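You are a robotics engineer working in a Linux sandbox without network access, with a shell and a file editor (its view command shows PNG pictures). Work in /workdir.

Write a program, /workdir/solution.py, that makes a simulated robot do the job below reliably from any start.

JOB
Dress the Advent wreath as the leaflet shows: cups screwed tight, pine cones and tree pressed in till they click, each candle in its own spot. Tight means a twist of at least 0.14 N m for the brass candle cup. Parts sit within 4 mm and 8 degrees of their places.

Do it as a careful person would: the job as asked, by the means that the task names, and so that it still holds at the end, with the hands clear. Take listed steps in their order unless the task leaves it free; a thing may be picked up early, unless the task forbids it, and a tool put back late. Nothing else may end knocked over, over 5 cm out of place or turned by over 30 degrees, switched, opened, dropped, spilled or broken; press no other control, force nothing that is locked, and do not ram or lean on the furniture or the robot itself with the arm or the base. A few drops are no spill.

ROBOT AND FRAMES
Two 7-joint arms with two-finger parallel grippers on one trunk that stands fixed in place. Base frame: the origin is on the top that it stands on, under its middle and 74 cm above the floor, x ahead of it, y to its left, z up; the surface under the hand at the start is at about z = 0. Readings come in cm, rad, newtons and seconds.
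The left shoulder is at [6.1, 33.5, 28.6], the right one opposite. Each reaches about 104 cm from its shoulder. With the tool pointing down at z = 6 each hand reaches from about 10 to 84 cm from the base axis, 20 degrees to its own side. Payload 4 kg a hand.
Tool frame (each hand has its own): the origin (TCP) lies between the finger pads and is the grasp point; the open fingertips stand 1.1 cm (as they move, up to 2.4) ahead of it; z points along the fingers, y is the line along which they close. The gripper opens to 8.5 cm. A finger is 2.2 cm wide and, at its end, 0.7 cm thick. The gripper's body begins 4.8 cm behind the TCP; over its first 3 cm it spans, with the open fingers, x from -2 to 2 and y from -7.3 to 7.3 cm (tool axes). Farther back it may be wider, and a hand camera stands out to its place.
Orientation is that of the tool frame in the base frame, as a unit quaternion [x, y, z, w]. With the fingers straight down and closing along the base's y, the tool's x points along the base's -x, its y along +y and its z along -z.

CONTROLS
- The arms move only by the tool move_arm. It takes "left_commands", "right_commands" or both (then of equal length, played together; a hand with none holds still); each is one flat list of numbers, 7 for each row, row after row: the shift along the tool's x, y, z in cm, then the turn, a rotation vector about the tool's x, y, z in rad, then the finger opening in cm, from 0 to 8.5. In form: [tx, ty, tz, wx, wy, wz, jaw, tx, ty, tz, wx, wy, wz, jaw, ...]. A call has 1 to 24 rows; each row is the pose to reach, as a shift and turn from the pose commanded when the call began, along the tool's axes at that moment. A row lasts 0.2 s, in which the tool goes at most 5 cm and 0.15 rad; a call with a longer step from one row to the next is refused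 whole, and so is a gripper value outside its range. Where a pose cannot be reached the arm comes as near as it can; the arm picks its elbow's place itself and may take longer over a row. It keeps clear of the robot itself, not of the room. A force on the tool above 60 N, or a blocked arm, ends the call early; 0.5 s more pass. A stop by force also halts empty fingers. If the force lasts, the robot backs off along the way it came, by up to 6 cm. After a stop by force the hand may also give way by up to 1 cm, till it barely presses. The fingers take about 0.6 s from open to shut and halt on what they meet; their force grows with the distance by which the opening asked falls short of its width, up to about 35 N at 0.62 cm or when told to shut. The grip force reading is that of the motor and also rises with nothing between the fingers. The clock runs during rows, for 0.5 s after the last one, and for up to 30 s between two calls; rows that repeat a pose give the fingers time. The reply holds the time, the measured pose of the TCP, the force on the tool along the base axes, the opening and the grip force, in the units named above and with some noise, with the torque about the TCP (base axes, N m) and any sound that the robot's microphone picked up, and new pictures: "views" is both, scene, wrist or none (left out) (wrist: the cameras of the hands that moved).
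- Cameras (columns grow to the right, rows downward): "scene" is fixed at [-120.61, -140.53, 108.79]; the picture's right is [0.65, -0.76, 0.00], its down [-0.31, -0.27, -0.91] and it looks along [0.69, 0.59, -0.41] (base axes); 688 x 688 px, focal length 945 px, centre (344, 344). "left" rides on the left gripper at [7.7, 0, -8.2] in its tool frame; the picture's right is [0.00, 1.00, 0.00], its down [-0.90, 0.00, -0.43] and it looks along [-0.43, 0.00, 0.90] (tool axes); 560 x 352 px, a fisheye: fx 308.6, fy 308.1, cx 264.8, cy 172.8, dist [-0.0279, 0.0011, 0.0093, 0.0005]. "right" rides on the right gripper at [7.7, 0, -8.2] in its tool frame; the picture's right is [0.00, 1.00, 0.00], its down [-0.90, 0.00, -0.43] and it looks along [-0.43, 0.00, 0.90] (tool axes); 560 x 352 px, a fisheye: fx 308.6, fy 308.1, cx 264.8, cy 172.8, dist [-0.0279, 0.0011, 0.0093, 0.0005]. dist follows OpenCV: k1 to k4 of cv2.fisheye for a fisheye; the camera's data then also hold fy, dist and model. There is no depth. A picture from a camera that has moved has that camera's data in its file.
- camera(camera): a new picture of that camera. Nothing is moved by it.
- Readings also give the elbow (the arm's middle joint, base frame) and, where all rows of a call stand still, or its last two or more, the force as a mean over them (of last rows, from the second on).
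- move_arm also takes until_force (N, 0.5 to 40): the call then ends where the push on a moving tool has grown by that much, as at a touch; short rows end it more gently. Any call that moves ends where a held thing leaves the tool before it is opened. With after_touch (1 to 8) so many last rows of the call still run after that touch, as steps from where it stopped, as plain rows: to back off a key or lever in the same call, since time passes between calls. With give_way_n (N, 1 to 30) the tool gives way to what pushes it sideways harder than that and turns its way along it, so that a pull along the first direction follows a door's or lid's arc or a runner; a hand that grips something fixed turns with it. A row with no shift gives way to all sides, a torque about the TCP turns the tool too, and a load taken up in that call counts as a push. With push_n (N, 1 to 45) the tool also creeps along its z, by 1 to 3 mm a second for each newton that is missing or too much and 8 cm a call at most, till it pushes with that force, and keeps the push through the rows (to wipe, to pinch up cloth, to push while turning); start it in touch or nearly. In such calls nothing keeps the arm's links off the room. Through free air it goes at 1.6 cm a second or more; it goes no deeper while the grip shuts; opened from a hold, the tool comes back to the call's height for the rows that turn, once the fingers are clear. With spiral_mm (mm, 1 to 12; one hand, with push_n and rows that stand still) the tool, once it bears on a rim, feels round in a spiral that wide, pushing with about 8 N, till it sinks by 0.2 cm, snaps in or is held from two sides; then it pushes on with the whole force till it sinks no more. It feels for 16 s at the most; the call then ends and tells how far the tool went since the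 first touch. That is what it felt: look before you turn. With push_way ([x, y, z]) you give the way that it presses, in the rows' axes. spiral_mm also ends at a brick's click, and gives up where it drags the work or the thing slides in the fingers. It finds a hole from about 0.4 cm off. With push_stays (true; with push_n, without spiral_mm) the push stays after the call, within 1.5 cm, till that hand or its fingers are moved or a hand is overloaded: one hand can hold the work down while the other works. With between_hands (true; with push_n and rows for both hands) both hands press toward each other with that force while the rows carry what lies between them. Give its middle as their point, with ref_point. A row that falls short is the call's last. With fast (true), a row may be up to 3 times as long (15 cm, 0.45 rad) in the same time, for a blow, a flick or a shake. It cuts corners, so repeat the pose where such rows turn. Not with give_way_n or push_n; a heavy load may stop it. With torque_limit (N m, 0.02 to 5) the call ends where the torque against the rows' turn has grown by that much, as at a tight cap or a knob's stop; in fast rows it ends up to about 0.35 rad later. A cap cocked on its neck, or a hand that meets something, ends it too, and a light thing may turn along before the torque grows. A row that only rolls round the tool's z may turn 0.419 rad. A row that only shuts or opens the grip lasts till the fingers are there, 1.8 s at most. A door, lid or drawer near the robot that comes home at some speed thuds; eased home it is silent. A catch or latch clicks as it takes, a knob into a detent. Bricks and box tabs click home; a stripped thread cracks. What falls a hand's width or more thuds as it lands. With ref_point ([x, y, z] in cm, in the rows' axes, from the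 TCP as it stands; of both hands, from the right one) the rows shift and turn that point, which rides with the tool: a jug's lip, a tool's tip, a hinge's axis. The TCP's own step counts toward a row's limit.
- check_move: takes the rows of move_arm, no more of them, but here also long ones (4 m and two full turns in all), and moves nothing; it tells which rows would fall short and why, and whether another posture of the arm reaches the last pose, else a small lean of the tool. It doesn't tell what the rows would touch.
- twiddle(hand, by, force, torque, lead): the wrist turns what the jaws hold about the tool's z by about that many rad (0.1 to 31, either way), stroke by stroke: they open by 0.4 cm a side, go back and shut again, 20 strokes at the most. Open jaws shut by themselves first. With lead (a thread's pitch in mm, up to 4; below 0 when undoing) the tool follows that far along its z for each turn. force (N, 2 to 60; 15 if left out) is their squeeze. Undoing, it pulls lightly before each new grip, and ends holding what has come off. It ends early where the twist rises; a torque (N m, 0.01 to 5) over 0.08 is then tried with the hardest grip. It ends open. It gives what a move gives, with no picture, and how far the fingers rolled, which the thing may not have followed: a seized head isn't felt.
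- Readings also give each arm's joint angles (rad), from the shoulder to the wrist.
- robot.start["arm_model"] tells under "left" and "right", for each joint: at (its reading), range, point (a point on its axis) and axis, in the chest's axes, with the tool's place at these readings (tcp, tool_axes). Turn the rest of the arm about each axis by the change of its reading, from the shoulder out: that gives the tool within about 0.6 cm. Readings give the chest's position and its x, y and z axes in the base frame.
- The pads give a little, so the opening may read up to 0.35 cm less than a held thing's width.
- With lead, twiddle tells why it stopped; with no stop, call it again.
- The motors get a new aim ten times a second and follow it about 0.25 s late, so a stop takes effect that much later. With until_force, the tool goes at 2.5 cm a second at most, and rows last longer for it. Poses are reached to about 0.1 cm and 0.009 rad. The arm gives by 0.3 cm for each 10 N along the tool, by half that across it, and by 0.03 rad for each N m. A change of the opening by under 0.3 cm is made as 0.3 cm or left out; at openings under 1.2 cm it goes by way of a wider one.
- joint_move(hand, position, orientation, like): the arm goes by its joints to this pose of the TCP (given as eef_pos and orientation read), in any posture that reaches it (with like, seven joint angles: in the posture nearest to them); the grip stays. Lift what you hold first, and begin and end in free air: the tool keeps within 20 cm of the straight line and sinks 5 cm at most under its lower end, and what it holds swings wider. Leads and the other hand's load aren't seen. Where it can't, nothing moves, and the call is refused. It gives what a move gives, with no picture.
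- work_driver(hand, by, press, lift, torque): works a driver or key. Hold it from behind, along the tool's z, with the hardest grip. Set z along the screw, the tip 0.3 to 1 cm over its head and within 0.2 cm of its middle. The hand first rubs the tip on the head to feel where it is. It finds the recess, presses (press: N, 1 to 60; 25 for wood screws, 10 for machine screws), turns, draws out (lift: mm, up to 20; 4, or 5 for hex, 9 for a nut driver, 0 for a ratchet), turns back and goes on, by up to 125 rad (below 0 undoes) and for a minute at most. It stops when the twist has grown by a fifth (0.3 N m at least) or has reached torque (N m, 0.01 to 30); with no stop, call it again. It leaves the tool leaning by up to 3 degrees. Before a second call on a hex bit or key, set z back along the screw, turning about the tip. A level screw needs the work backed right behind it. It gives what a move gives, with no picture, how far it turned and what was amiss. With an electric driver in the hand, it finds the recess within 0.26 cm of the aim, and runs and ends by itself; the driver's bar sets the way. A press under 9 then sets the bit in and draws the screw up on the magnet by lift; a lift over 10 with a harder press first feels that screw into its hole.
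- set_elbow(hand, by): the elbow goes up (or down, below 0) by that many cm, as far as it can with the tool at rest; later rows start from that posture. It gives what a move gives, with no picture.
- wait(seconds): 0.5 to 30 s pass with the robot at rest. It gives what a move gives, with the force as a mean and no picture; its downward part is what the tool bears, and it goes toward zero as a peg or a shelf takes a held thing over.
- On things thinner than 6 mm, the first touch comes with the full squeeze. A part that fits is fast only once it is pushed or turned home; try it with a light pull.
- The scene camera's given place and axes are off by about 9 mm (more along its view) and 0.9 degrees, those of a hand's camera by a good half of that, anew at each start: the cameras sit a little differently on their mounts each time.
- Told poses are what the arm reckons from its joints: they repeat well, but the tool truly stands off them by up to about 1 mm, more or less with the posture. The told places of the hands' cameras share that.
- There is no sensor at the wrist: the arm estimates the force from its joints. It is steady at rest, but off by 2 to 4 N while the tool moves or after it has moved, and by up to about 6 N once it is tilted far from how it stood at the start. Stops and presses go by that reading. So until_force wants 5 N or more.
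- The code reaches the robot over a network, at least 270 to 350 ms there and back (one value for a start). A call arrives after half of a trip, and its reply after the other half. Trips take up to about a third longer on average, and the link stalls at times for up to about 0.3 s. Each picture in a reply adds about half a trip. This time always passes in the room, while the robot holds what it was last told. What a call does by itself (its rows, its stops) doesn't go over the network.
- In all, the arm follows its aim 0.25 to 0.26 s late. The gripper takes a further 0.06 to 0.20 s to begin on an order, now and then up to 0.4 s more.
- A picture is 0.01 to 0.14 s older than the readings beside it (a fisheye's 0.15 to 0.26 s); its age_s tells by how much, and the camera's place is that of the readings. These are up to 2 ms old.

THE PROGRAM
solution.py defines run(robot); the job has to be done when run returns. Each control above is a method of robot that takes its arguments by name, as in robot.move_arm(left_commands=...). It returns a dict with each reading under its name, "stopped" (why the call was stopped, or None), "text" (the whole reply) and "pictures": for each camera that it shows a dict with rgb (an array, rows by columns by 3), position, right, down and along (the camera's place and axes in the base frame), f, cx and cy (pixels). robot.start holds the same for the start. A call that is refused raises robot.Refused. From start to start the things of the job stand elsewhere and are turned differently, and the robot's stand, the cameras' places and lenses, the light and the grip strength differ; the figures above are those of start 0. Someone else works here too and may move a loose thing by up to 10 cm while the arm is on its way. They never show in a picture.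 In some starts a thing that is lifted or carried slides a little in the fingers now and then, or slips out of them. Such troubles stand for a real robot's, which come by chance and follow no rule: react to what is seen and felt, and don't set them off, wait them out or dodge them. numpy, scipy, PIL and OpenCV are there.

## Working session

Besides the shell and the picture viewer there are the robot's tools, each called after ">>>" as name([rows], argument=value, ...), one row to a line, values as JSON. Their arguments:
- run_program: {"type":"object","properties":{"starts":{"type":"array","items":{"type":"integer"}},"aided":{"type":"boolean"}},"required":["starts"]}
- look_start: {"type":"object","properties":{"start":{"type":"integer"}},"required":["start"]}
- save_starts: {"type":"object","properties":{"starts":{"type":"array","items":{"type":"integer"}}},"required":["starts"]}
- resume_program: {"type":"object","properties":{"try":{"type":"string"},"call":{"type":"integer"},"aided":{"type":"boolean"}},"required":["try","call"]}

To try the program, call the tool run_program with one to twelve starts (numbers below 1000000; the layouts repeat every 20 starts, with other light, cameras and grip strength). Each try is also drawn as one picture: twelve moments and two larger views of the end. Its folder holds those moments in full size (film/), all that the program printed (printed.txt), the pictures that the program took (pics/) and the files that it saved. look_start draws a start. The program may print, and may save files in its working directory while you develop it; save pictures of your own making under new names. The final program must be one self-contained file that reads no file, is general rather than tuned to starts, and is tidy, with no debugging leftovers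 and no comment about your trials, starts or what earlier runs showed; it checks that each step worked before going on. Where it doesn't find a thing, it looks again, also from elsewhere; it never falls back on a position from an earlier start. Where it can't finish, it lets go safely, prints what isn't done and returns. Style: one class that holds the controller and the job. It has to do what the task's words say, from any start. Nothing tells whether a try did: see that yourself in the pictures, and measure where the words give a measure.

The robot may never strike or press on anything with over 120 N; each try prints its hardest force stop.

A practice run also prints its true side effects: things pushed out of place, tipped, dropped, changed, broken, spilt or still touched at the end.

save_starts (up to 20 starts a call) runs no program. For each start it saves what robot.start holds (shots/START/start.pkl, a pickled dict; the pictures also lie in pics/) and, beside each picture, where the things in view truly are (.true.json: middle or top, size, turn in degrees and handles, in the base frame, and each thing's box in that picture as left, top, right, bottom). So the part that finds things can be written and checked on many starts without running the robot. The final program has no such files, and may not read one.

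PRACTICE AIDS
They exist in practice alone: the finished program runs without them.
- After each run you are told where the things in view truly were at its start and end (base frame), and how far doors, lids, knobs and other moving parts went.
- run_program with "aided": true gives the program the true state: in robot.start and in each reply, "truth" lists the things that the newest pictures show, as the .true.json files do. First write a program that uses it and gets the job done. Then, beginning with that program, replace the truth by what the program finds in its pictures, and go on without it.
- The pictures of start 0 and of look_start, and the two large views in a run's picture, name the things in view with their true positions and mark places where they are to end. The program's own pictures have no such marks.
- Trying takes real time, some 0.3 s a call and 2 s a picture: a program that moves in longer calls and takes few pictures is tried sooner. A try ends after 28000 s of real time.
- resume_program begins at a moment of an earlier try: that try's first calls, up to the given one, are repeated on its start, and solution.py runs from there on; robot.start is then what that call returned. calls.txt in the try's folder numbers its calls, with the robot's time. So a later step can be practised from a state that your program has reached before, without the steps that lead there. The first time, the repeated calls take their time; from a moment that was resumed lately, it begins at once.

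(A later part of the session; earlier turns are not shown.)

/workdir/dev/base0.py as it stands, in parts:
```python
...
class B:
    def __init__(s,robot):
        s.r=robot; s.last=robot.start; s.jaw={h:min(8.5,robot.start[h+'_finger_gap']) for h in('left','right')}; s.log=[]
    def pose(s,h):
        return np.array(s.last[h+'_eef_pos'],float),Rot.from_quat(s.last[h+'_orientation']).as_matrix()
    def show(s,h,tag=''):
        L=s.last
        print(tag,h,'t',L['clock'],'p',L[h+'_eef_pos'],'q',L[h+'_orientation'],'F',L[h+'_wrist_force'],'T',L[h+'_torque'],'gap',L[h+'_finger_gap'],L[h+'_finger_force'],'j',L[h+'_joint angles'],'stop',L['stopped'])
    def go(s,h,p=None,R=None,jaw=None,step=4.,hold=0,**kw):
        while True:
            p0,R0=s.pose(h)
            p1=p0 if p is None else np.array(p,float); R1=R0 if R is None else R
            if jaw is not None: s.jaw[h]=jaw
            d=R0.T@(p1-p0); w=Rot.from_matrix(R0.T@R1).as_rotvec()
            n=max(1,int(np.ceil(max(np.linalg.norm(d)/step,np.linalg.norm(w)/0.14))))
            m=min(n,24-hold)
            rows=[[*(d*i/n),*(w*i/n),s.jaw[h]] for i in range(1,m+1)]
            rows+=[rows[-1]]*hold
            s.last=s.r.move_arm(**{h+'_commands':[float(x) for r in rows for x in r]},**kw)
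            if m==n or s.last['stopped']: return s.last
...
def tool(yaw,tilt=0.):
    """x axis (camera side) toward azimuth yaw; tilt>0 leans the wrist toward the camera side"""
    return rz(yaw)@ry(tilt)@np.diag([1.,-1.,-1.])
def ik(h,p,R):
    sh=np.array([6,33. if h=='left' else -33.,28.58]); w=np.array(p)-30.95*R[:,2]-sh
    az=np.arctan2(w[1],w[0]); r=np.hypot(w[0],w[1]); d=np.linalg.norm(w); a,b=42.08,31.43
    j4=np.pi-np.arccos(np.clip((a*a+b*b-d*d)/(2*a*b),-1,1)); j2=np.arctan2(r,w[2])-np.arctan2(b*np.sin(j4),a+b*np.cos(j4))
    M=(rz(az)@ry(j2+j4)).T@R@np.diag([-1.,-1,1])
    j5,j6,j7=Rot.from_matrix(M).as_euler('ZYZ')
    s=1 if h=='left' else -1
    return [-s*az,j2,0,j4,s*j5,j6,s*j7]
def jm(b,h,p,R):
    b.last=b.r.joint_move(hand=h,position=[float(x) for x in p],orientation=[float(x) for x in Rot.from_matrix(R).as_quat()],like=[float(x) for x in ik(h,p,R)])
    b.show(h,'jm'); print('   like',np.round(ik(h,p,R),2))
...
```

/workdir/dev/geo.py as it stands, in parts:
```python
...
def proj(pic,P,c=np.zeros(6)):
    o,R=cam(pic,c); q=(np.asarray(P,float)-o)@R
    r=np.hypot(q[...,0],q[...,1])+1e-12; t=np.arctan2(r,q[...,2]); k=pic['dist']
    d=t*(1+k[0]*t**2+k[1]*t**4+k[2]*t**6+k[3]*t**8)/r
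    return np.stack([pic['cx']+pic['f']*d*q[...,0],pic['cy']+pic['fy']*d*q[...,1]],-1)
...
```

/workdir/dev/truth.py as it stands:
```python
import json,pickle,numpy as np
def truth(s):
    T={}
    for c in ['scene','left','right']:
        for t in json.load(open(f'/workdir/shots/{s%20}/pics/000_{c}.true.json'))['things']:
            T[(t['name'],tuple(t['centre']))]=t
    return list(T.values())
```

View /workdir/pics/m.png

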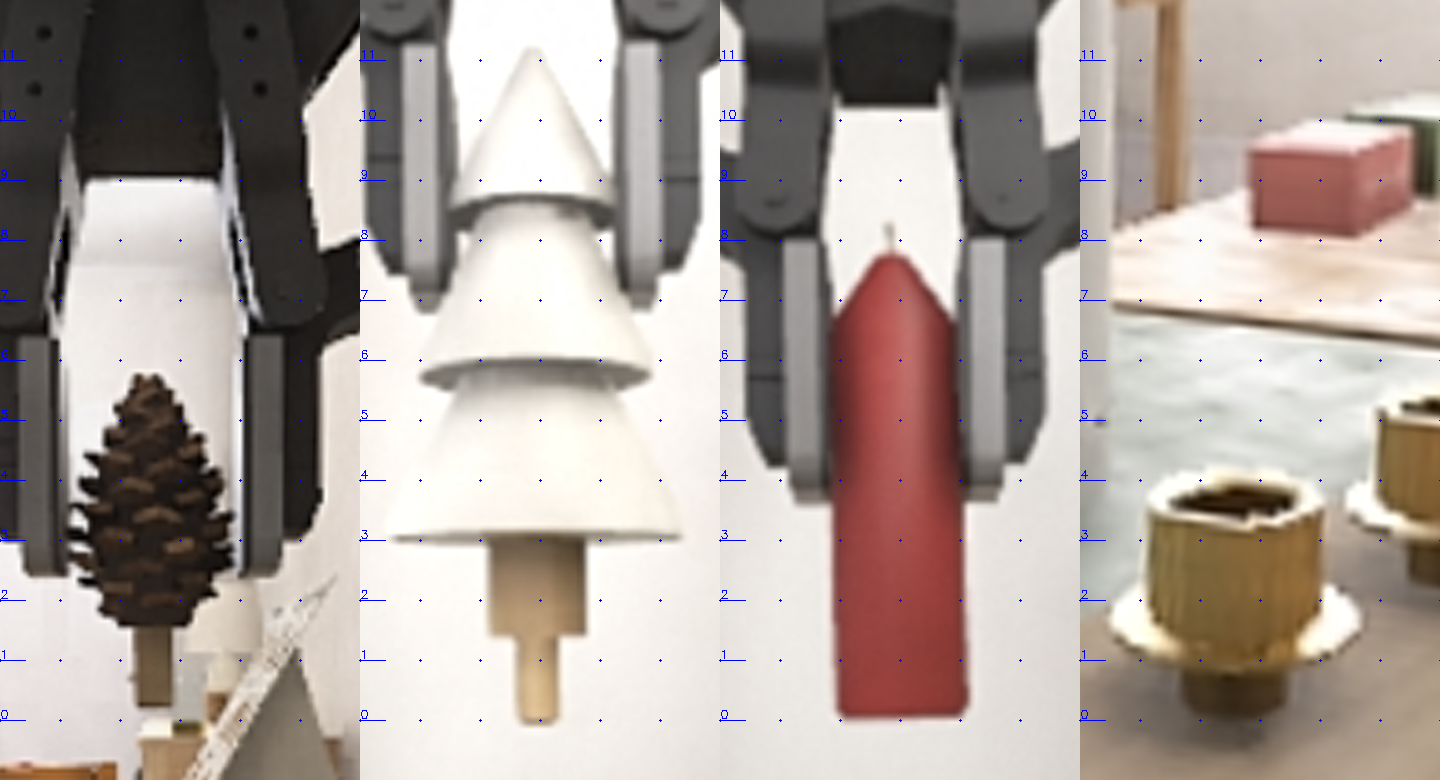

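```bash
cd /workdir && df -h . | tail -1; python3 - <<'E'
import pickle,sys,json;sys.path.insert(0,'/workdir/dev')
import numpy as np,cv2
from geo import *
from truth import truth
# leaflet face rectified for all layouts + mast geometry
ims=[]
for s in range(20):
    st=pickle.load(open(f'shots/{s}/start.pkl','rb')); l=[t for t in truth(s) if 'leaflet' in t['name']][0]
    a,b=np.meshgrid(np.arange(12,-23,-.1),np.arange(16,-2,-.1))
    o=np.array([l['centre'][0]-9.65,l['centre'][1],0]); P=o+a[...,None]*np.array([0,1,0])+b[...,None]*np.array([np.sin(.5),0,np.cos(.5)])
    pic=st['pictures']['left']; uv=proj(pic,P).astype(np.float32)
    ims.append(cv2.remap(pic['rgb'],uv[...,0],uv[...,1],cv2.INTER_CUBIC))
cv2.imwrite('pics/m.png',np.vstack([np.hstack(ims[i:i+5]) for i in range(0,20,5)])[...,::-1])
def pp(pic,P):
    q=(np.array(P,float)-pic['position'])@np.stack([pic['right'],pic['down'],pic['along']],1); return (int(pic['cx']+pic['f']*q[0]/q[2]),int(pic['cy']+pic['f']*q[1]/q[2]))
ims=[]
for s in (2,12,1):
    pic=pickle.load(open(f'shots/{s}/start.pkl','rb'))['pictures']['scene']; im=pic['rgb'].copy()
    for x in range(-15,16,5):
        for z in range(0,61,5) if s!=1 else (0,10): cv2.circle(im,pp(pic,(x,0,z)),2 if x else 3,(255,0,0) if z%10==0 else (255,255,0),-1)
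    ims.append(im[150:,:400])
cv2.imwrite('pics/m2.png',np.hstack(ims)[...,::-1])
E
```

```text
/dev/vda        252G  1.5G   80G   2% /
```

View /workdir/pics/m.png

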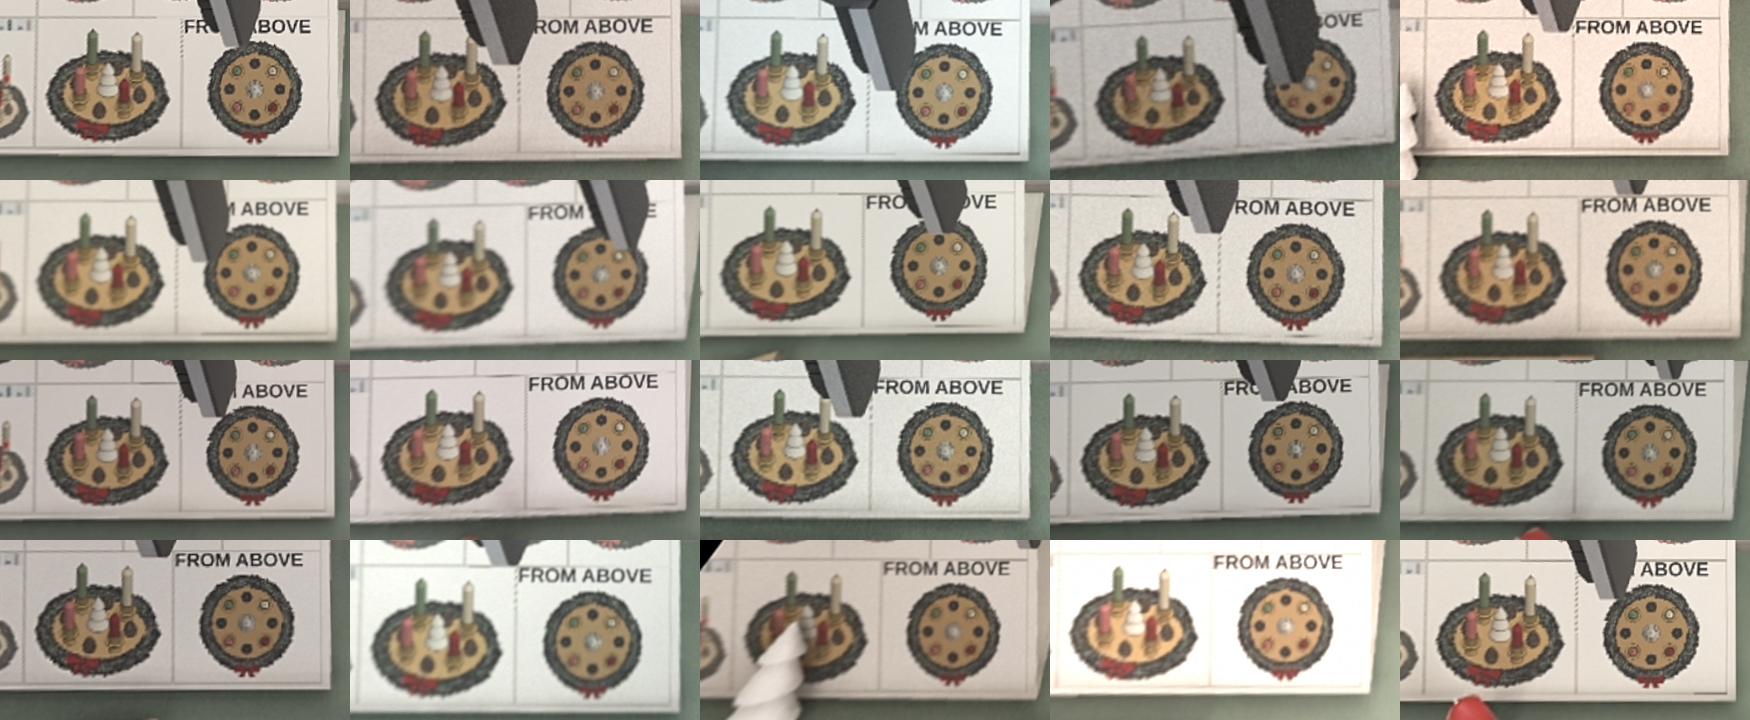

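View /workdir/pics/m2.png

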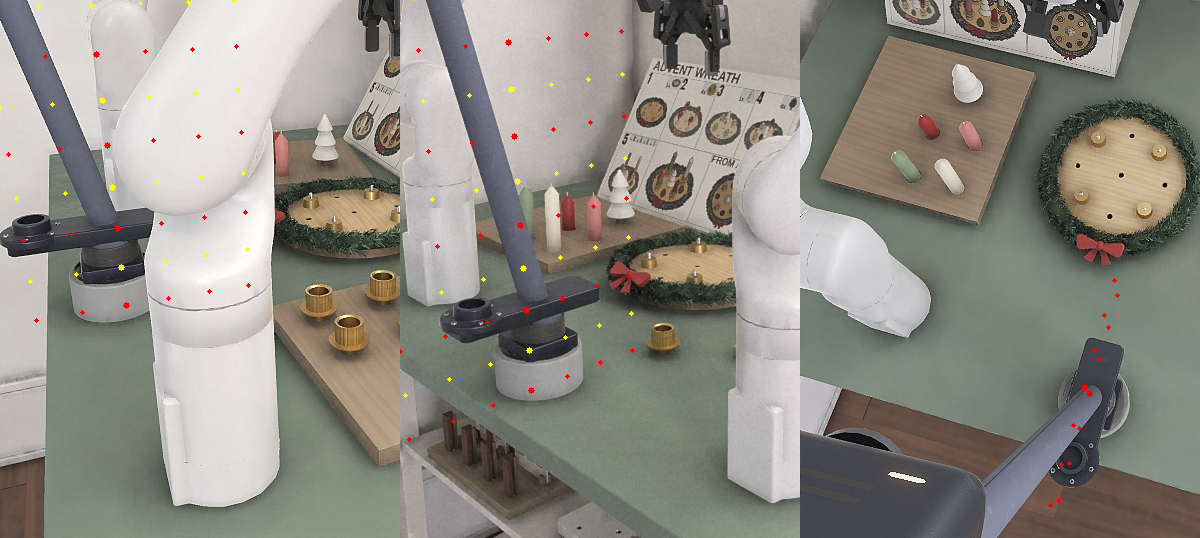

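```bash
cd /workdir
cat > dev/core.py <<'E'
"""Dress the Advent wreath: cups screwed on, tree and cones clicked in, candles set in their cups."""
from types import SimpleNamespace

import cv2
import numpy as np
from scipy.optimize import least_squares
from scipy.spatial.transform import Rotation

HANDS = ("left", "right")
UP = np.array([0.0, 0.0, 1.0])

# Sizes in cm. Outlines are (height above the part's foot, radius).
BOARD_TOP, PLATE_TOP, RING = 1.8, 2.4, 7.2
CANDLES = {"red": 7.5, "pink": 9.0, "green": 10.5, "cream": 12.0}
OUTLINE = {
    "cup": [(0, .9), (1.0, .9), (1.0, 2.1), (1.2, 2.1), (1.2, 1.5), (3.4, 1.5)],
    "cone": [(0, .3), (1.4, .3), (1.4, .65), (2.0, 1.2), (2.8, 1.45), (3.6, 1.3), (4.4, .95), (5.2, .5), (5.6, .2)],
    "tree": [(0, .35), (1.4, .35), (1.4, .8), (3.0, .8), (3.0, 2.4), (5.7, 1.2), (5.7, 1.95), (8.4, .85), (8.4, 1.4),
             (11.0, .1)],
    **{name: [(0, 1.1), (tall - 1.0, 1.1), (tall, .25)] for name, tall in CANDLES.items()},
}
# Where a part is held: height above its foot, how far that lies ahead of the TCP, and the width there.
GRIP = {"cup": (2.6, 1.5, 2.95), "cone": (3.1, 1.4, 3.1), "tree": (8.5, 1.2, 2.75),
        **{name: (tall - 2.6, 1.0, 2.2) for name, tall in CANDLES.items()}}
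# Height of a part's foot where it meets the mouth of its seat, and where it is home.
SEAT = {"cup": (4.5, 3.6), "cone": (PLATE_TOP, 1.0), "tree": (PLATE_TOP, 1.0), **{name: (7.0, 5.2) for name in CANDLES}}
# The leaflet's steps: part, and its place in degrees anticlockwise from the bow (None is the middle).
STEPS = [("cup", 45), ("cup", 135), ("cup", 315), ("cup", 225), ("tree", None),
         ("cone", 90), ("cone", 180), ("cone", 0), ("cone", 270),
         ("red", 45), ("pink", 315), ("green", 225), ("cream", 135)]
TIGHT = 0.25


def wrap(angle):
    return (angle + np.pi) % (2 * np.pi) - np.pi


def heading(angle):
    return np.array([np.cos(angle), np.sin(angle), 0.0])


def tool_axes(yaw, tilt):
    """The camera side faces yaw, the fingers close level, and the wrist leans to the camera side by tilt."""
    out, side = heading(yaw), -heading(yaw + np.pi / 2)
    return np.stack([np.cos(tilt) * out - np.sin(tilt) * UP, side, -np.sin(tilt) * out - np.cos(tilt) * UP], axis=1)


def surface(outline, foot, axis, step=0.7):
    """Points on a turned shape."""
    across = np.linalg.svd(np.reshape(axis, (1, 3)))[2][1:]
    points = []
    for a, b in zip(outline, outline[1:]):
        for h, r in np.linspace(a, b, 2 + int(np.hypot(*np.subtract(a, b)) / step)):
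            turn = np.linspace(0, 2 * np.pi, 4 + int(2 * np.pi * r / step), endpoint=False)
            points.append(foot + h * axis + r * np.c_[np.cos(turn), np.sin(turn)] @ across)
    return np.vstack(points)


def hand_boxes(gap):
    """The gripper, its camera and the wrist as boxes in the tool frame, fingers mirrored to y > 0."""
    y, tip = gap / 2, 1.1 + (np.sqrt(32.7 - (gap / 2 - .5) ** 2) - 4.3)
    return np.array([[(-1.1, y, tip - .6), (1.1, y + .75, tip)],
                     [(-1.1, y, tip - 3.8), (1.1, y + 1.4, tip - .6)],
                     [(-1.9, y, tip - 5.3), (1.9, y + 2.8, tip - 3.8)],
                     [(-2, 1.5, -4.8), (2, min(y + 4.0, 7.3), tip - 5.3)],
                     [(-2, 0, -7.8), (2, min(y + 4.5, 7.3), -4.6)],
                     [(-3.8, 0, -14), (3.8, 4.5, -7.8)],
                     [(-4.7, 0, -35), (4.7, 4.7, -14)],
                     [(3.8, 0, -13), (10.5, 2.6, -7.2)],
                     [(0, 0, -18), (8, 4.6, -14)]])


def box_distance(points, boxes):
    points = np.c_[points[:, 0], np.abs(points[:, 1]), points[:, 2]][:, None]
    out = np.maximum(boxes[:, 0] - points, points - boxes[:, 1])
    return (np.linalg.norm(np.maximum(out, 0), axis=2) + np.minimum(out.max(axis=2), 0)).min(initial=9.0)


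class Trouble(Exception):
    """A step did not work."""


class WreathJob:
    def __init__(self, robot):
        self.robot = robot
        self.now = robot.start
        self.heard = ""
        self.jaw = {hand: 8.5 for hand in HANDS}
        self.aim = {hand: self.measured(hand) for hand in HANDS}
        self.held = {hand: None for hand in HANDS}
        self.mount = {hand: np.zeros(6) for hand in HANDS}
        self.parts = []
        self.wreath = None
        self.leaflet = np.zeros((0, 3))
        self.boards = np.zeros((0, 3))
        self.arm = {}
        for hand in HANDS:
            model = robot.start["arm_model"][hand]
            joints = np.array(model["point"] + [model["tcp"]]) + robot.start["chest position"]
            links = np.linalg.norm(np.diff(joints[[1, 3, 5, 7]], axis=0), axis=1)
            self.arm[hand] = np.r_[joints[0, :2], joints[1, 2]], links
        foot = surface([(0, 5), (4.5, 5), (4.5, 3.8), (10, 3.8)], np.zeros(3), UP, 1.5)
        plate = np.mgrid[-2:9.1:1, -2.5:2.6:1, 10:12.1:2].reshape(3, -1).T
        pole = surface([(0, 2), (45, 2)], np.array([.5, 0, 12]), np.array([-.26, 0, .966]), 2.0)
        posts = [surface([(0, 5), (34, 6)], self.arm[hand][0] * (1, 1, 0), UP, 2.5) for hand in HANDS]
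        self.trunk = np.vstack([foot, plate, pole, *posts])

    # ---------------------------------------------------------------- arms

    def log(self, *words):
        pass

    def measured(self, hand):
        return np.array(self.now[hand + "_eef_pos"]), Rotation.from_quat(self.now[hand + "_orientation"]).as_matrix()

    def gap(self, hand):
        return self.now[hand + "_finger_gap"]

    def unwound(self, hand, pose):
        """The pose with its yaw counted from the middle of the wrist's range."""
        pose = np.array(pose, float)
        out = pose[:3] - self.arm[hand][0]
        bearing = np.arctan2(out[1], out[0])
        pose[3] = bearing + wrap(pose[3] - bearing)
        return pose

    def pose(self, hand):
        """The commanded pose as x, y, z, yaw, tilt."""
        place, axes = self.aim[hand]
        return self.unwound(hand, [*place, np.arctan2(axes[0, 1], -axes[1, 1]), np.arctan2(-axes[2, 0], -axes[2, 2])])

    def posture(self, hand, pose):
        """Joint angles with the elbow straight up."""
        shoulder, (upper, fore, wrist) = self.arm[hand]
        axes = tool_axes(*pose[3:])
        out = pose[:3] - wrist * axes[:, 2] - shoulder
        bearing = np.arctan2(out[1], out[0])
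        elbow = np.arccos(np.clip((out @ out - upper ** 2 - fore ** 2) / (2 * upper * fore), -1, 1))
        pitch = np.arctan2(np.hypot(*out[:2]), out[2]) - np.arctan2(fore * np.sin(elbow), upper + fore * np.cos(elbow))
        rest = tool_axes(bearing, pitch + elbow - np.pi).T @ axes
        roll, bend = np.arctan2(-rest[1, 2], -rest[0, 2]), np.arccos(np.clip(rest[2, 2], -1, 1))
        spin = np.arctan2(-rest[2, 1], rest[2, 0])
        side = 1 if hand == "left" else -1
        return np.array([-side * bearing, pitch, 0, elbow, side * roll, bend, side * spin])

    def reaches(self, hand, pose):
        q = self.posture(hand, pose)
        return abs(q[0]) < 2.4 and .3 < q[3] < 2.48 and abs(q[4]) < 2.2 and .2 < q[5] < 1.95 and abs(q[6]) < 2.7

    def call(self, control, hand, **arguments):
        """Run a control that moves a hand, and keep track of the commanded pose and of sounds."""
        self.now = getattr(self.robot, control)(**arguments)
        self.heard += str(self.now.get("heard") or "")
        if (control != "move_arm" or self.now["stopped"] or "push_n" in arguments
                or np.linalg.norm(self.measured(hand)[0] - self.aim[hand][0]) > .5):
            self.aim[hand] = self.measured(hand)
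        return self.now["stopped"]

    def play(self, hand, frames, **options):
        """One move_arm call through these (place, axes) frames."""
        place, axes = self.aim[hand]
        rows = [[*(axes.T @ (p - place)), *Rotation.from_matrix(axes.T @ a).as_rotvec(), self.jaw[hand]]
                for p, a in frames]
        self.aim[hand] = frames[-1]
        return self.call("move_arm", hand, **{hand + "_commands": np.ravel(rows).tolist()}, **options)

    def between(self, hand, poses, step):
        """Poses one row apart along the corners given."""
        poses = [self.unwound(hand, pose) for pose in poses]
        rows = []
        for a, b in zip(poses, poses[1:]):
            count = max(np.linalg.norm(b[:3] - a[:3]) / step, np.hypot(*(b[3:] - a[3:])) / .12)
            if count > 1e-3:
                rows += list(np.linspace(a, b, int(np.ceil(count)) + 1)[1:])
        return rows or poses[-1:]

    def move(self, hand, *poses, step=4.0, **options):
        """Go through the poses on straight lines; tells why it stopped, if it did."""
        frames = [(row[:3], tool_axes(*row[3:])) for row in self.between(hand, [self.pose(hand), *poses], step)]
        for first in range(0, len(frames), 24):
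            stopped = self.play(hand, frames[first:first + 24], **options)
            if stopped:
                return stopped
        return None

    def shift(self, hand, by, **options):
        return self.move(hand, self.pose(hand) + np.r_[by, 0, 0], **options)

    def stay(self, hand, rows=1, jaw=None, **options):
        if jaw is not None:
            self.jaw[hand] = float(np.clip(jaw, 0, 8.5))
        return self.play(hand, [self.aim[hand]] * rows, **options)

    def settle(self, hand, place):
        """Take out what the arm misses a place by."""
        for _ in range(3):
            miss = place - self.measured(hand)[0]
            if np.linalg.norm(miss[:2]) < .035:
                break
            self.shift(hand, miss)

    def swing(self, hand, pose):
        """Go to a pose in free air by the joints, ending with the elbow up."""
        self.call("joint_move", hand, hand_=hand, position=pose[:3].tolist(), like=self.posture(hand, pose).tolist(),
                  orientation=Rotation.from_matrix(tool_axes(*pose[3:])).as_quat().tolist())

    # ---------------------------------------------------------------- room for the hand

    def obstacles(self, but=None):
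        """Points on all that stands in the way."""
        points = [self.trunk, self.leaflet]
        if self.wreath is not None:
            middle = np.r_[self.wreath[:2], 0]
            points.append(surface([(2.4, 10.2), (4.3, 10.8), (4.9, 12.2), (4.3, 13.6), (1, 14.2)], middle, UP, 1.0))
            points.append(surface([(1, 3), (5.4, 3), (5.4, 0)], middle + 13 * heading(self.wreath[2]), UP, 1.0))
            points += [surface([(2.4, 1.1), (3.6, 1.1), (4.5, .3)], self.spot(angle, 0), UP)
                       for angle in (45, 135, 225, 315)]
        points += [surface(OUTLINE[part.kind], part.foot, part.axis) for part in self.parts
                   if part is not but and part not in self.held.values()]
        return np.vstack(points)

    def floor(self, points):
        """Height of the table, board or plate under each point."""
        height = np.zeros(len(points))
        if len(self.boards):
            near = np.linalg.norm(points[:, None, :2] - self.boards[:, :2], axis=2).min(axis=1) < 1.0
            height[near] = BOARD_TOP
        if self.wreath is not None:
            height[np.linalg.norm(points[:, :2] - self.wreath[:2], axis=1) < 13] = PLATE_TOP
        return height

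    def room(self, pose, gap, obstacles, part=None):
        """Least distance of the hand, and of a part that it carries, from the obstacles; below 0 if on the floor."""
        axes, boxes = tool_axes(*pose[3:]), hand_boxes(gap)
        local = (obstacles - pose[:3]) @ axes
        local = local[np.abs(local[:, :2]).max(axis=1) < 14]
        room = box_distance(local, boxes)
        corners = np.array([(box[i, 0], side * box[1, 1], box[1, 2]) for box in boxes for i in (0, 1) for side in (-1, 1)])
        low = pose[:3] + corners @ axes.T
        if part is not None:
            foot, axis = part.in_hand
            tall, wide = np.max(OUTLINE[part.kind], axis=0)
            along = (local - foot) @ axis
            off = np.linalg.norm(local - foot - along[:, None] * axis, axis=1) - wide
            room = min(room, np.maximum(off, np.maximum(-along, along - tall)).min(initial=9.0))
            low = np.vstack([low, pose[:3] + axes @ foot - wide * np.hypot(*(axes @ axis)[:2]) * UP])
        low = low[low[:, 2] < 4]
        above = (low[:, 2] - self.floor(low)).min(initial=9.0)
        return room if above > .1 else min(room, above - .1)

    def travel(self, hand, pose):
        """Up, across and down, as low as is safe."""
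        start, obstacles = self.pose(hand), self.obstacles()
        gap = self.gap(hand) if self.held[hand] else self.jaw[hand]
        best = None
        for height in max(start[2], pose[2]) + np.arange(0, 26, 2.0):
            corners = [np.r_[start[:2], height, start[3:]], np.r_[pose[:2], height, pose[3:]]]
            rows = self.between(hand, corners, 2.0)
            room = min(self.room(row, gap, obstacles, self.held[hand]) for row in rows)
            score = min(room, 1.8) - .5 * sum(not self.reaches(hand, row) for row in rows)
            if best is None or score > best[0] + .05:
                best = score, corners
            if score >= 1.8:
                break
        self.log("travel", hand, pose, "height", best[1][0][2], "score", best[0])
        stopped = self.move(hand, *best[1], pose)
        self.check_grip(hand)
        if stopped or np.linalg.norm(self.measured(hand)[0] - pose[:3]) > .6:
            raise Trouble(f"the {hand} hand did not get to its place ({stopped})")

    def home(self, hand):
        return np.r_[29, self.arm[hand][0][1], 30, 0, -.35]

    def straighten(self, hand):
        """Bring the elbow back up and the wrist off its limits, in free air."""
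        pose = self.pose(hand)
        q, now = self.posture(hand, pose), np.array(self.now[hand + "_joint angles"])
        if np.abs(q - now).max() > .45 or abs(q[6]) > 2.7:
            self.shift(hand, max(0, 24 - pose[2]) * UP)
            pose = self.pose(hand)
            self.swing(hand, np.r_[pose[:3], pose[3] + np.sign(pose[1] * 0 + self.arm[hand][0][1]) * q[6], 0])

    # ---------------------------------------------------------------- cameras

    def look(self, hand):
        picture = self.robot.camera(camera=hand)["pictures"][hand]
        u, _, v = np.linalg.svd(np.stack([picture[name] for name in ("right", "down", "along")], axis=1))
        return SimpleNamespace(hand=hand, rgb=picture["rgb"], place=np.array(picture["position"]), axes=u @ v,
                               focal=np.array([picture["f"], picture["fy"]]), dist=np.array(picture["dist"]),
                               centre=np.array([picture["cx"], picture["cy"]]), tool=self.measured(hand),
                               gap=self.gap(hand))

    def eye(self, view):
        """The camera's true place and axes."""
        mount = self.mount[view.hand]
        return view.place + view.axes @ mount[:3], view.axes @ Rotation.from_rotvec(mount[3:]).as_matrix()

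    def project(self, view, points):
        place, axes = self.eye(view)
        local = (points - place) @ axes
        off = np.hypot(local[..., 0], local[..., 1]) + 1e-9
        angle = np.arctan2(off, local[..., 2])
        bent = angle * np.polyval([*view.dist[::-1], 1], np.minimum(angle, 1.3) ** 2)
        return view.centre + view.focal * local[..., :2] * (bent / off)[..., None]

    def rays(self, view, pixels):
        flat = (np.asarray(pixels, float) - view.centre) / view.focal
        bent = angle = np.linalg.norm(flat, axis=-1, keepdims=True) + 1e-9
        for _ in range(5):
            angle = bent / np.polyval([*view.dist[::-1], 1], angle ** 2)
        return np.concatenate([flat / bent * np.sin(angle), np.cos(angle)], axis=-1) @ self.eye(view)[1].T

    def at_height(self, view, pixels, z):
        place, rays = self.eye(view)[0], self.rays(view, pixels)
        return place + rays * (z - place[2]) / np.minimum(rays[..., 2:], -1e-3)

    def looking_at(self, point, yaw, distance, slant=0.0):
        """The pose whose camera looks at a point from that far, slanted from straight above."""
        axes = tool_axes(yaw, slant - .445)
        place = point + distance * (np.cos(slant) * UP + np.sin(slant) * heading(yaw)) - axes @ (7.7, 0, -8.2)
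        return np.r_[place, yaw, slant - .445]

    # ---------------------------------------------------------------- the wreath

    def spot(self, angle, z, wreath=None):
        x, y, bow = self.wreath if wreath is None else wreath
        return np.array([x, y, z]) + (0 if angle is None else RING * heading(bow + np.radians(angle)))

    def holes(self, view):
        """Pixels of the round dark dots with light wood all round them."""
        grey = cv2.GaussianBlur(view.rgb[..., 0].astype(np.float32), (0, 0), .7)
        wood = cv2.morphologyEx(grey, cv2.MORPH_CLOSE, cv2.getStructuringElement(cv2.MORPH_ELLIPSE, (33, 33)))
        count, labels, boxes, middles = cv2.connectedComponentsWithStats((grey < .55 * wood).astype(np.uint8))
        turn = np.linspace(0, 2 * np.pi, 24, endpoint=False)
        circle = np.c_[np.cos(turn), np.sin(turn), 0 * turn]
        found = []
        for (_, _, _, _, area), middle in zip(boxes[1:], middles[1:]):
            if not 8 <= area <= 900:
                continue
            point = self.at_height(view, middle, PLATE_TOP)
            rim, ring = (self.project(view, point + r * circle).astype(np.float32) for r in (.4, .72))
            if ring.min() < 1 or (ring > np.array(grey.shape[::-1]) - 2).any():
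                continue
            around = cv2.remap(grey, ring[None], None, cv2.INTER_LINEAR)[0]
            if not .45 < area / (cv2.contourArea(rim) + 1e-6) < 1.6 or around.min() < max(.72 * np.median(around), 60):
                continue
            inside = cv2.fillPoly(np.zeros(grey.shape, np.uint8), [np.round(ring).astype(np.int32)], 1) > 0
            dark = np.clip((.8 - grey[inside] / np.median(around)) / .35, 0, 1)
            found.append(dark @ np.argwhere(inside)[:, ::-1] / dark.sum())
        return np.reshape(found, (-1, 2))

    def hole_pattern(self, view):
        """The wreath's middle and a direction to one of its ring holes, if a view shows enough holes."""
        points = self.at_height(view, self.holes(view), PLATE_TOP)[:, :2]
        for middle in points:
            out = points - middle
            ring = out[np.abs(np.linalg.norm(out, axis=1) - RING) < .6]
            fourfold = np.exp(4j * np.arctan2(ring[:, 1], ring[:, 0]))
            if len(ring) >= 3 and abs(fourfold.mean()) > .9:
                return np.r_[middle, np.angle(fourfold.mean()) / 4]
        return None

    def hole_matches(self, view, wreath, within):
        """Pairs of a hole's place on the wreath and its pixel."""
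        pixels = self.holes(view)
        points = self.at_height(view, pixels, PLATE_TOP)
        pairs = []
        for angle in (None, 0, 90, 180, 270):
            off = np.linalg.norm(points - self.spot(angle, PLATE_TOP, wreath), axis=1)
            if off.min(initial=99) < within:
                pairs.append((angle, pixels[off.argmin()]))
        return pairs

    def calibrate(self, hand, views):
        """Fit the camera's mount, and the wreath's place, to the holes as seen from several sides."""
        pairs = [(view, *pair) for view in views for pair in self.hole_matches(view, self.wreath, 2.5)]

        def misses(x):
            self.mount[hand] = x[:6]
            off = [self.project(view, self.spot(angle, PLATE_TOP, x[6:])) - pixel for view, angle, pixel in pairs]
            return np.r_[np.ravel(off), x[:3] / 2, x[3:6] / .04]

        fit = least_squares(misses, np.r_[self.mount[hand], self.wreath], loss="soft_l1", f_scale=.5, x_scale="jac")
        self.mount[hand], self.wreath = fit.x[:6], fit.x[6:]
        self.log("calibrate", hand, len(pairs), fit.x, "rms", np.std(fit.fun))
        return len(pairs) >= 14 and np.median(np.abs(fit.fun)) < .6

    # ---------------------------------------------------------------- handling

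    def grasp_pose(self, part, yaw, tilt):
        height, ahead, _ = GRIP[part.kind]
        point = part.foot + height * part.axis
        axes = tool_axes(yaw, tilt)
        reach = np.cos(tilt) * (hand_boxes(GRIP[part.kind][2])[0, 1, 2] - ahead) + 1.1 * abs(np.sin(tilt))
        spare = point[2] - reach - self.floor(point[None])[0] - .2
        return np.r_[point - (ahead - min(spare, 0) / np.cos(tilt)) * axes[:, 2], yaw, tilt]

    def holding_pose(self, part, foot, yaw):
        """The pose in which a held part stands upright with its foot at a place."""
        own_foot, axis = part.in_hand
        tilt = -np.arctan2(axis[0], -axis[2])
        return np.r_[foot - tool_axes(yaw, tilt) @ own_foot, yaw, tilt]

    def in_tool(self, part, pose):
        axes = tool_axes(*pose[3:])
        return axes.T @ (part.foot - pose[:3]), axes.T @ part.axis

    def ease(self, hand, pose, gap, obstacles, rise):
        """How well a pose, and the way straight down to it, suit the hand; None if they do not."""
        way = [pose + (0, 0, up, 0, 0) for up in (0, rise / 3, rise)]
        if not all(self.reaches(hand, row) for row in way):
            return None
        room = min(self.room(row, gap, obstacles) for row in way)
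        return None if room < .1 else min(room, 1.2) + .1 * min(room, 4) - .12 * abs(self.posture(hand, pose)[6])

    def best_seating(self, hand, part, foot, obstacles):
        gap = GRIP[part.kind][2] + .9
        rated = [(self.ease(hand, self.holding_pose(part, foot, yaw), gap, obstacles, 5), yaw)
                 for yaw in np.radians(np.arange(0, 360, 15))]
        return max((pair for pair in rated if pair[0] is not None), default=(None, None))

    def plan_grasp(self, part, goal, hands=HANDS):
        """The hand and grasp with which a part can be taken up and stood at the goal."""
        obstacles = self.obstacles(but=part)
        lean = np.arctan2(part.axis[1], part.axis[0])
        yaws = np.radians(np.arange(0, 360, 15)) if part.axis[2] > .99 else (lean, lean + np.pi)
        best, seating = None, {}
        for hand in hands:
            far = np.linalg.norm((part.foot - self.arm[hand][0])[:2])
            for skew in sorted(np.radians(np.arange(-60, 61, 7.5)), key=abs):
                cost = 2.5 * abs(skew) + .4 * (skew != 0) + max(0, far - 48) / 8
                if best is not None and 3.2 - cost < best[0]:
                    break
                for yaw in yaws:
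                    pose = self.grasp_pose(part, yaw, skew + np.arctan2(part.axis @ heading(yaw), part.axis[2]))
                    ease = self.ease(hand, pose, GRIP[part.kind][2] + 1.8, obstacles, 6)
                    if ease is None or abs(pose[4]) > 1.2:
                        continue
                    if (hand, skew) not in seating:
                        carried = SimpleNamespace(kind=part.kind, in_hand=self.in_tool(part, pose))
                        seating[hand, skew] = self.best_seating(hand, carried, goal, obstacles)[0]
                    if seating[hand, skew] is not None and (best is None or ease + seating[hand, skew] - cost > best[0]):
                        best = ease + seating[hand, skew] - cost, hand, pose
        self.log("plan", part.kind, part.foot, part.axis, best)
        return best and best[1:]

    def check_grip(self, hand):
        part = self.held[hand]
        if part is not None and self.gap(hand) < .8:
            self.held[hand] = None
            self.lost(part, hand)
            raise Trouble(f"the {part.kind} slipped out of the fingers")

    def use(self, hand):
        """Get the other hand out of the way."""
        other = HANDS[hand == "left"]
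        if np.linalg.norm(self.pose(other)[:3] - self.home(other)[:3]) > 1:
            self.straighten(other)
            self.travel(other, self.home(other))
        self.straighten(hand)

    def pick(self, part, goal):
        """Take a part up; gives the hand."""
        for _ in range(4):
            plan = self.plan_grasp(part, goal)
            if plan is None:
                raise Trouble(f"the {part.kind} cannot be grasped where it is")
            hand, pose = plan
            self.use(hand)
            self.jaw[hand] = 7.0
            self.travel(hand, pose + (0, 0, 7, 0, 0))
            before = part.foot
            self.locate(part, self.look(hand))
            if np.linalg.norm(part.foot - before) < 1.0:
                break
        else:
            raise Trouble(f"the {part.kind} does not keep its place")
        pose = self.grasp_pose(part, *pose[3:])
        self.jaw[hand] = GRIP[part.kind][2] + 1.8
        self.move(hand, pose + (0, 0, 5, 0, 0))
        stopped = self.move(hand, pose, step=.5, until_force=10)
        if stopped:
            self.shift(hand, 6 * UP)
            raise Trouble(f"the hand met something on its way to the {part.kind}")
        self.settle(hand, pose[:3])
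        self.look(hand)
        self.stay(hand, jaw=0)
        place, axes = self.measured(hand)
        part.in_hand = axes.T @ (part.foot - place) * (1, 0, 1), axes.T @ part.axis * (1, 0, 1)
        self.held[hand] = part
        self.log("gripped", self.gap(hand), part.in_hand)
        self.look(hand)
        self.shift(hand, 2.5 * UP, step=1.0)
        self.check_grip(hand)
        self.look(hand)
        return hand

    def foot_of(self, hand):
        place, axes = self.measured(hand)
        return place + axes @ self.held[hand].in_hand[0]

    def press(self, hand, force, rows, **options):
        way = self.aim[hand][1].T @ -UP
        stopped = self.stay(hand, rows, push_n=force, push_way=way.tolist(), **options)
        self.log("press", force, options, self.foot_of(hand), self.now[hand + "_wrist_force"], self.heard, stopped)

    def release(self, hand, rise=True):
        part = self.held[hand]
        place, axes = self.measured(hand)
        part.foot, part.axis = self.foot_of(hand), axes @ part.in_hand[1]
        self.held[hand] = None
        self.stay(hand, jaw=self.gap(hand) + .9)
        if rise:
            self.shift(hand, 5 * UP, step=2.0)

    def insert(self, hand, angle):
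        """Bring the held part over its seat and feel it in."""
        part = self.held[hand]
        mouth, home = SEAT[part.kind]
        for attempt in range(4):
            _, yaw = self.best_seating(hand, part, self.spot(angle, home), self.obstacles())
            if yaw is None:
                raise Trouble(f"there is no room to put the {part.kind} in")
            self.travel(hand, self.holding_pose(part, self.spot(angle, mouth + 6), yaw))
            self.track_wreath(self.look(hand))
            over = self.holding_pose(part, self.spot(angle, mouth + .4), yaw)
            self.move(hand, over, step=1.5)
            self.check_grip(hand)
            self.settle(hand, over[:3])
            self.look(hand)
            self.heard = ""
            self.shift(hand, (home - mouth - .7) * UP, step=.15, until_force=6)
            self.check_grip(hand)
            self.log("touch", self.foot_of(hand), self.spot(angle, mouth), self.now[hand + "_wrist_force"], self.heard)
            if self.foot_of(hand)[2] > mouth - .35:
                self.press(hand, 10, 2, spiral_mm=4)
            if self.foot_of(hand)[2] < mouth - .35:
                return
            self.shift(hand, 3 * UP, step=1.0)
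        raise Trouble(f"the {part.kind} did not find its seat")

    def screw(self, hand):
        part = self.held[hand]
        if abs(self.pose(hand)[4]) > .03:
            self.release(hand)
            part.axis = UP
            pose = self.plan_grasp(part, part.foot, [hand])[1]
            self.jaw[hand] = GRIP["cup"][2] + 1.8
            self.travel(hand, pose + (0, 0, 4, 0, 0))
            self.move(hand, pose, step=1.5)
            self.settle(hand, pose[:3])
        self.held[hand] = None
        rolled = 0
        for _ in range(4):
            stopped = self.call("twiddle", hand, hand_=hand, by=25, lead=1.0, torque=TIGHT)
            rolled += self.now["fingers rolled"]
            self.log("twiddle", rolled, stopped, self.measured(hand)[0], self.heard)
            if stopped:
                break
        self.jaw[hand] = self.gap(hand)
        self.shift(hand, 5 * UP, step=2.0)

    def install(self, kind, angle):
        goal = self.spot(angle, SEAT[kind][1])
        part = self.choose(kind)
        hand = self.pick(part, goal)
        self.insert(hand, angle)
        if kind == "cup":
            self.screw(hand)
        else:
            for force in ((8,) if kind in CANDLES else (25, 35, 45)):
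                self.press(hand, force, 6)
                if "snap" in self.heard:
                    break
            self.release(hand)
        part.seat = kind, angle
        part.foot, part.axis = self.spot(angle, SEAT[kind][1]), UP
        self.look(hand)

    def choose(self, kind):
        return min((part for part in self.parts if part.kind == kind and part.seat is None),
                   key=lambda part: np.linalg.norm(part.foot[:2] - self.wreath[:2]))

    def survey(self):
        views = {hand: [] for hand in HANDS}
        for hand in HANDS:
            self.shift(hand, max(0, 33 - self.pose(hand)[2]) * UP)
            self.swing(hand, self.home(hand))
            views[hand].append(self.look(hand))
        self.first_guess(views)
        for hand in HANDS:
            side = np.sign(self.arm[hand][0][1])
            self.use(hand)
            for x, y, yaw in ((47, 27, .9), (20, 14, .5)):
                self.move(hand, self.looking_at(np.array([x, side * y, 0]), -side * yaw, 38, .1))
                views[hand].append(self.look(hand))
            middle = self.spot(None, PLATE_TOP)
            bearing = np.arctan2(*(middle - self.arm[hand][0])[1::-1])
            close = []
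            for turn, height in ((-2.0, 24), (-1.3, 13), (0, 13), (1.3, 13), (2.0, 24)):
                yaw = bearing + turn
                self.move(hand, np.r_[middle[:2] - 1.0 * heading(yaw)[:2], height, yaw, 0])
                close.append(self.look(hand))
            if not self.calibrate(hand, close):
                print("calibration doubtful")
            views[hand] += close
        self.find_parts(views)

    def run(self):
        self.survey()
        for kind, angle in STEPS:
            for attempt in range(2):
                try:
                    self.install(kind, angle)
                    break
                except Trouble as trouble:
                    print("trouble:", trouble)
                    self.recover()
        for hand in HANDS:
            self.use(hand)


def run(robot):
    WreathJob(robot).run()
E
python3 - <<'E'
import re
s=open('/workdir/dev/core.py').read()
s=s.replace('''    def call(self, control, hand, **arguments):''','''    def call(self, control, hand, /, **arguments):''').replace('hand_=hand','hand=hand')
open('/workdir/dev/core.py','w').write(s)
E
cat > dev/hooks.py <<'E'


# ======================= development only =======================
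import pickle, traceback, time
np.set_printoptions(precision=2, suppress=True, linewidth=200)
KIND = {'brass candle cup': 'cup', 'pine cone': 'cone', 'white wooden tree': 'tree', **{c + ' advent candle': c for c in CANDLES}}


class Spy:
    def __init__(s, robot):
        s.r = robot; s.start = robot.start; s.Refused = robot.Refused; s.truth = robot.start.get('truth'); s.n = 0
    def __getattr__(s, name):
        f = getattr(s.r, name)
        def g(**k):
            r = f(**k); s.n += 1
            if r.get('truth') and name == 'camera': s.truth = r['truth']
            if r.get('stopped') and 'as much as was asked' not in r['stopped']: print('   STOP', s.n, name, r['stopped'])
            if r.get('heard'): print('   HEARD', s.n, r['heard'])
            return r
        return g


class Dev(WreathJob):
    def __init__(self, robot):
        self.views = []
        super().__init__(Spy(robot))
    def log(self, *w):
        print(f"[{self.robot.n} {self.now['clock']:.0f}]", *[(round(x, 2) if isinstance(x, float) else x) for x in w])
    def look(self, hand):
        import sys, copy
        v = super().look(hand)
        f = sys._getframe(1)
        d = dict(v.__dict__); d['rgb'] = cv2.imencode('.png', v.rgb)[1]
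        d.update(truth=self.robot.truth, tag=f'{f.f_code.co_name}:{f.f_lineno}', call=self.robot.n, mount=self.mount[hand].copy(),
                 wreath=copy.copy(self.wreath), held={h: p and (p.kind, p.in_hand) for h, p in self.held.items()},
                 parts=copy.deepcopy([p.__dict__ for p in self.parts]))
        v.index = len(self.views); self.views.append(d)
        p = self.held[hand]
        if p is not None and self.robot.truth:
            place, axes = self.measured(hand); mid = place + axes @ (p.in_hand[0] + p.in_hand[1] * OUTLINE[p.kind][-1][0] / 2)
            T = [t for t in self.robot.truth if KIND.get(t['name']) == p.kind]
            if T:
                t = min(T, key=lambda t: np.linalg.norm(np.array(t['centre']) - mid)); e = axes.T @ (np.array(t['centre']) - mid)
                self.log('   view', v.index, d['tag'], 'true-in-hand err', e, 'tilt', t['tilt'], 'vs', round(np.degrees(np.arccos(np.clip((axes @ p.in_hand[1])[2], -1, 1)))), 'gap', v.gap, 'BIG' if np.linalg.norm(e) > .25 else '')
        return v
    def run(self):
        try:
            super().run()
        except Exception:
            traceback.print_exc(); print(traceback.format_exc())
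        finally:
            pickle.dump(dict(views=self.views, mount=self.mount), open('log.pkl', 'wb'))
            print('END', self.robot.n)
E
cat > dev/aid.py <<'E'


class Aided(Dev):
    def true_parts(self):
        out = []
        for t in self.robot.truth:
            if t['name'] in KIND:
                k = KIND[t['name']]; a = np.radians(t['tilt']); axis = np.array([np.sin(a), 0, np.cos(a)])
                out.append(SimpleNamespace(kind=k, foot=np.array(t['centre']) - axis * OUTLINE[k][-1][0] / 2, axis=axis, seat=None, in_hand=None, tag=object()))
        return out
    def tw(self):
        t = [t for t in self.robot.truth if t['name'] == 'fir wreath'][0]; bow = np.radians(t['yaw'] - 90)
        return np.r_[np.array(t['centre'][:2]) - .5 * heading(bow)[:2], bow]
    def first_guess(self, views):
        self.wreath = self.tw(); self.seen = {}
        self.T = {(t['name'], tuple(t['centre'])): t for t in self.robot.start['truth'] + sum([v['truth'] for v in self.views], [])}
    def find_parts(self, views):
        self.robot.truth = list(self.T.values())
        self.parts = self.true_parts()
        for t in self.robot.truth:
            c = np.array(t['centre']) * (1, 1, 0); y = np.radians(t['yaw'])
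            if 'leaflet' in t['name']:
                self.leaflet = np.array([c - 9.65 * heading(y + np.pi / 2) + a * heading(y) + b * (np.cos(.5) * UP + np.sin(.5) * heading(y + np.pi / 2)) for a in np.arange(-21, 21.1, 1.5) for b in np.arange(0, 30, 1.5)])
            if 'board' in t['name']:
                self.boards = np.vstack([self.boards, [c + a * heading(y) + b * heading(y + np.pi / 2) for a in np.arange(-13, 13.1, 1.3) for b in np.arange(-13.5, 13.6, 1.35)]])
    def locate(self, part, view):
        c = [p for p in self.true_parts() if p.kind == part.kind and (np.linalg.norm(p.foot[:2] - self.wreath[:2]) > 8 or p.axis[2] < .99)
             and all(np.linalg.norm(q.foot - p.foot) > 1 for q in self.parts if q is not part and q.kind == part.kind)]
        if not c: raise Trouble('not seen')
        p = min(c, key=lambda p: np.linalg.norm(p.foot - part.foot))
        if np.linalg.norm(p.foot - part.foot) > .3: self.log('MOVED', part.kind, part.foot, p.foot)
        part.foot, part.axis = p.foot, p.axis
    def track_wreath(self, view):
        w = self.tw(); d = w - self.wreath; d[2] = wrap(d[2])
        if np.linalg.norm(d[:2]) > .8: self.log('WREATH MOVED', d); self.wreath = w
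        pairs = self.hole_matches(view, self.wreath, 1.2)
        if pairs:
            w0 = self.wreath
            self.wreath = least_squares(lambda x: np.r_[np.ravel([self.project(view, self.spot(a, PLATE_TOP, x)) - p for a, p in pairs]), (x - w0) * (.3, .3, 5)], w0).x
        else:
            self.wreath = np.r_[w[:2], self.wreath[2]]
        self.log('wreath', len(pairs), self.wreath, 'true', w)
    def lost(self, part, hand):
        self.log('LOST', part.kind); self.look(hand); self.parts.remove(part)
    def choose(self, kind):
        try: return super().choose(kind)
        except ValueError: raise Trouble('none left')
    def recover(self):
        for hand in HANDS:
            if self.held[hand]:
                p = self.held[hand]; self.release(hand); self.parts.remove(p)
            self.move(hand, np.r_[self.pose(hand)[:2], 28, self.pose(hand)[3], 0]); self.look(hand)


def run(robot):
    Aided(robot).run()
E
cat > mk <<'E'
#!/bin/bash
cd /workdir; cat dev/core.py > solution.py
for f in "$@"; do cat dev/$f.py >> solution.py; done
python3 -m py_compile solution.py
E
chmod +x mk; ./mk hooks aid; python3 - <<'E'
import sys,pickle;sys.path.insert(0,'/workdir');sys.path.insert(0,'/workdir/dev')
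import solution as S,numpy as np,types
import base0
r=types.SimpleNamespace(start=pickle.load(open('/workdir/shots/0/start.pkl','rb')))
J=S.WreathJob(r)
for h,p in(('left',[35,-1,19,1.57,1.1]),('right',[30,-18,24,.6,0]),('right',[30,-18,24,2.6,-.3]),('left',[30,10,24,-2.,.3])):
    p=np.array(p,float);print(J.posture(h,p),np.round(base0.ik(h,p[:3],base0.tool(*p[3:])),2),np.abs(S.tool_axes(*p[3:])-base0.tool(*p[3:])).max())
print(J.pose('left'),J.pose('right'),J.arm)
E
```

```text
[ 0.22  0.58  0.    2.35 -1.68  1.07 -0.24] [ 0.22  0.58  0.    2.35 -1.68  1.07 -0.24] 2.1694885471434944e-16
[0.56 0.03 0.   2.07 0.   1.05 0.04] [ 0.56  0.03  0.    2.07 -0.    1.05  0.04] 1.1102230246251565e-16
[ 0.31  0.16  0.    1.96 -0.24  1.23  2.39] [ 0.31  0.16  0.    1.96 -0.24  1.23  2.39] 5.551115123125783e-16
[1.   0.24 0.   1.86 0.27 1.22 0.89] [1.   0.24 0.   1.86 0.27 1.22 0.89] 2.220446049250313e-16
[44.64 10.98 28.87 -3.14 -0.  ] [ 53.08 -41.33  29.49  -3.14   0.  ] {'left': (array([ 6.  , 33.  , 28.58]), array([42.08, 31.44, 30.95])), 'right': (array([  6.  , -33.  ,  28.58]), array([42.08, 31.44, 30.95]))}
```

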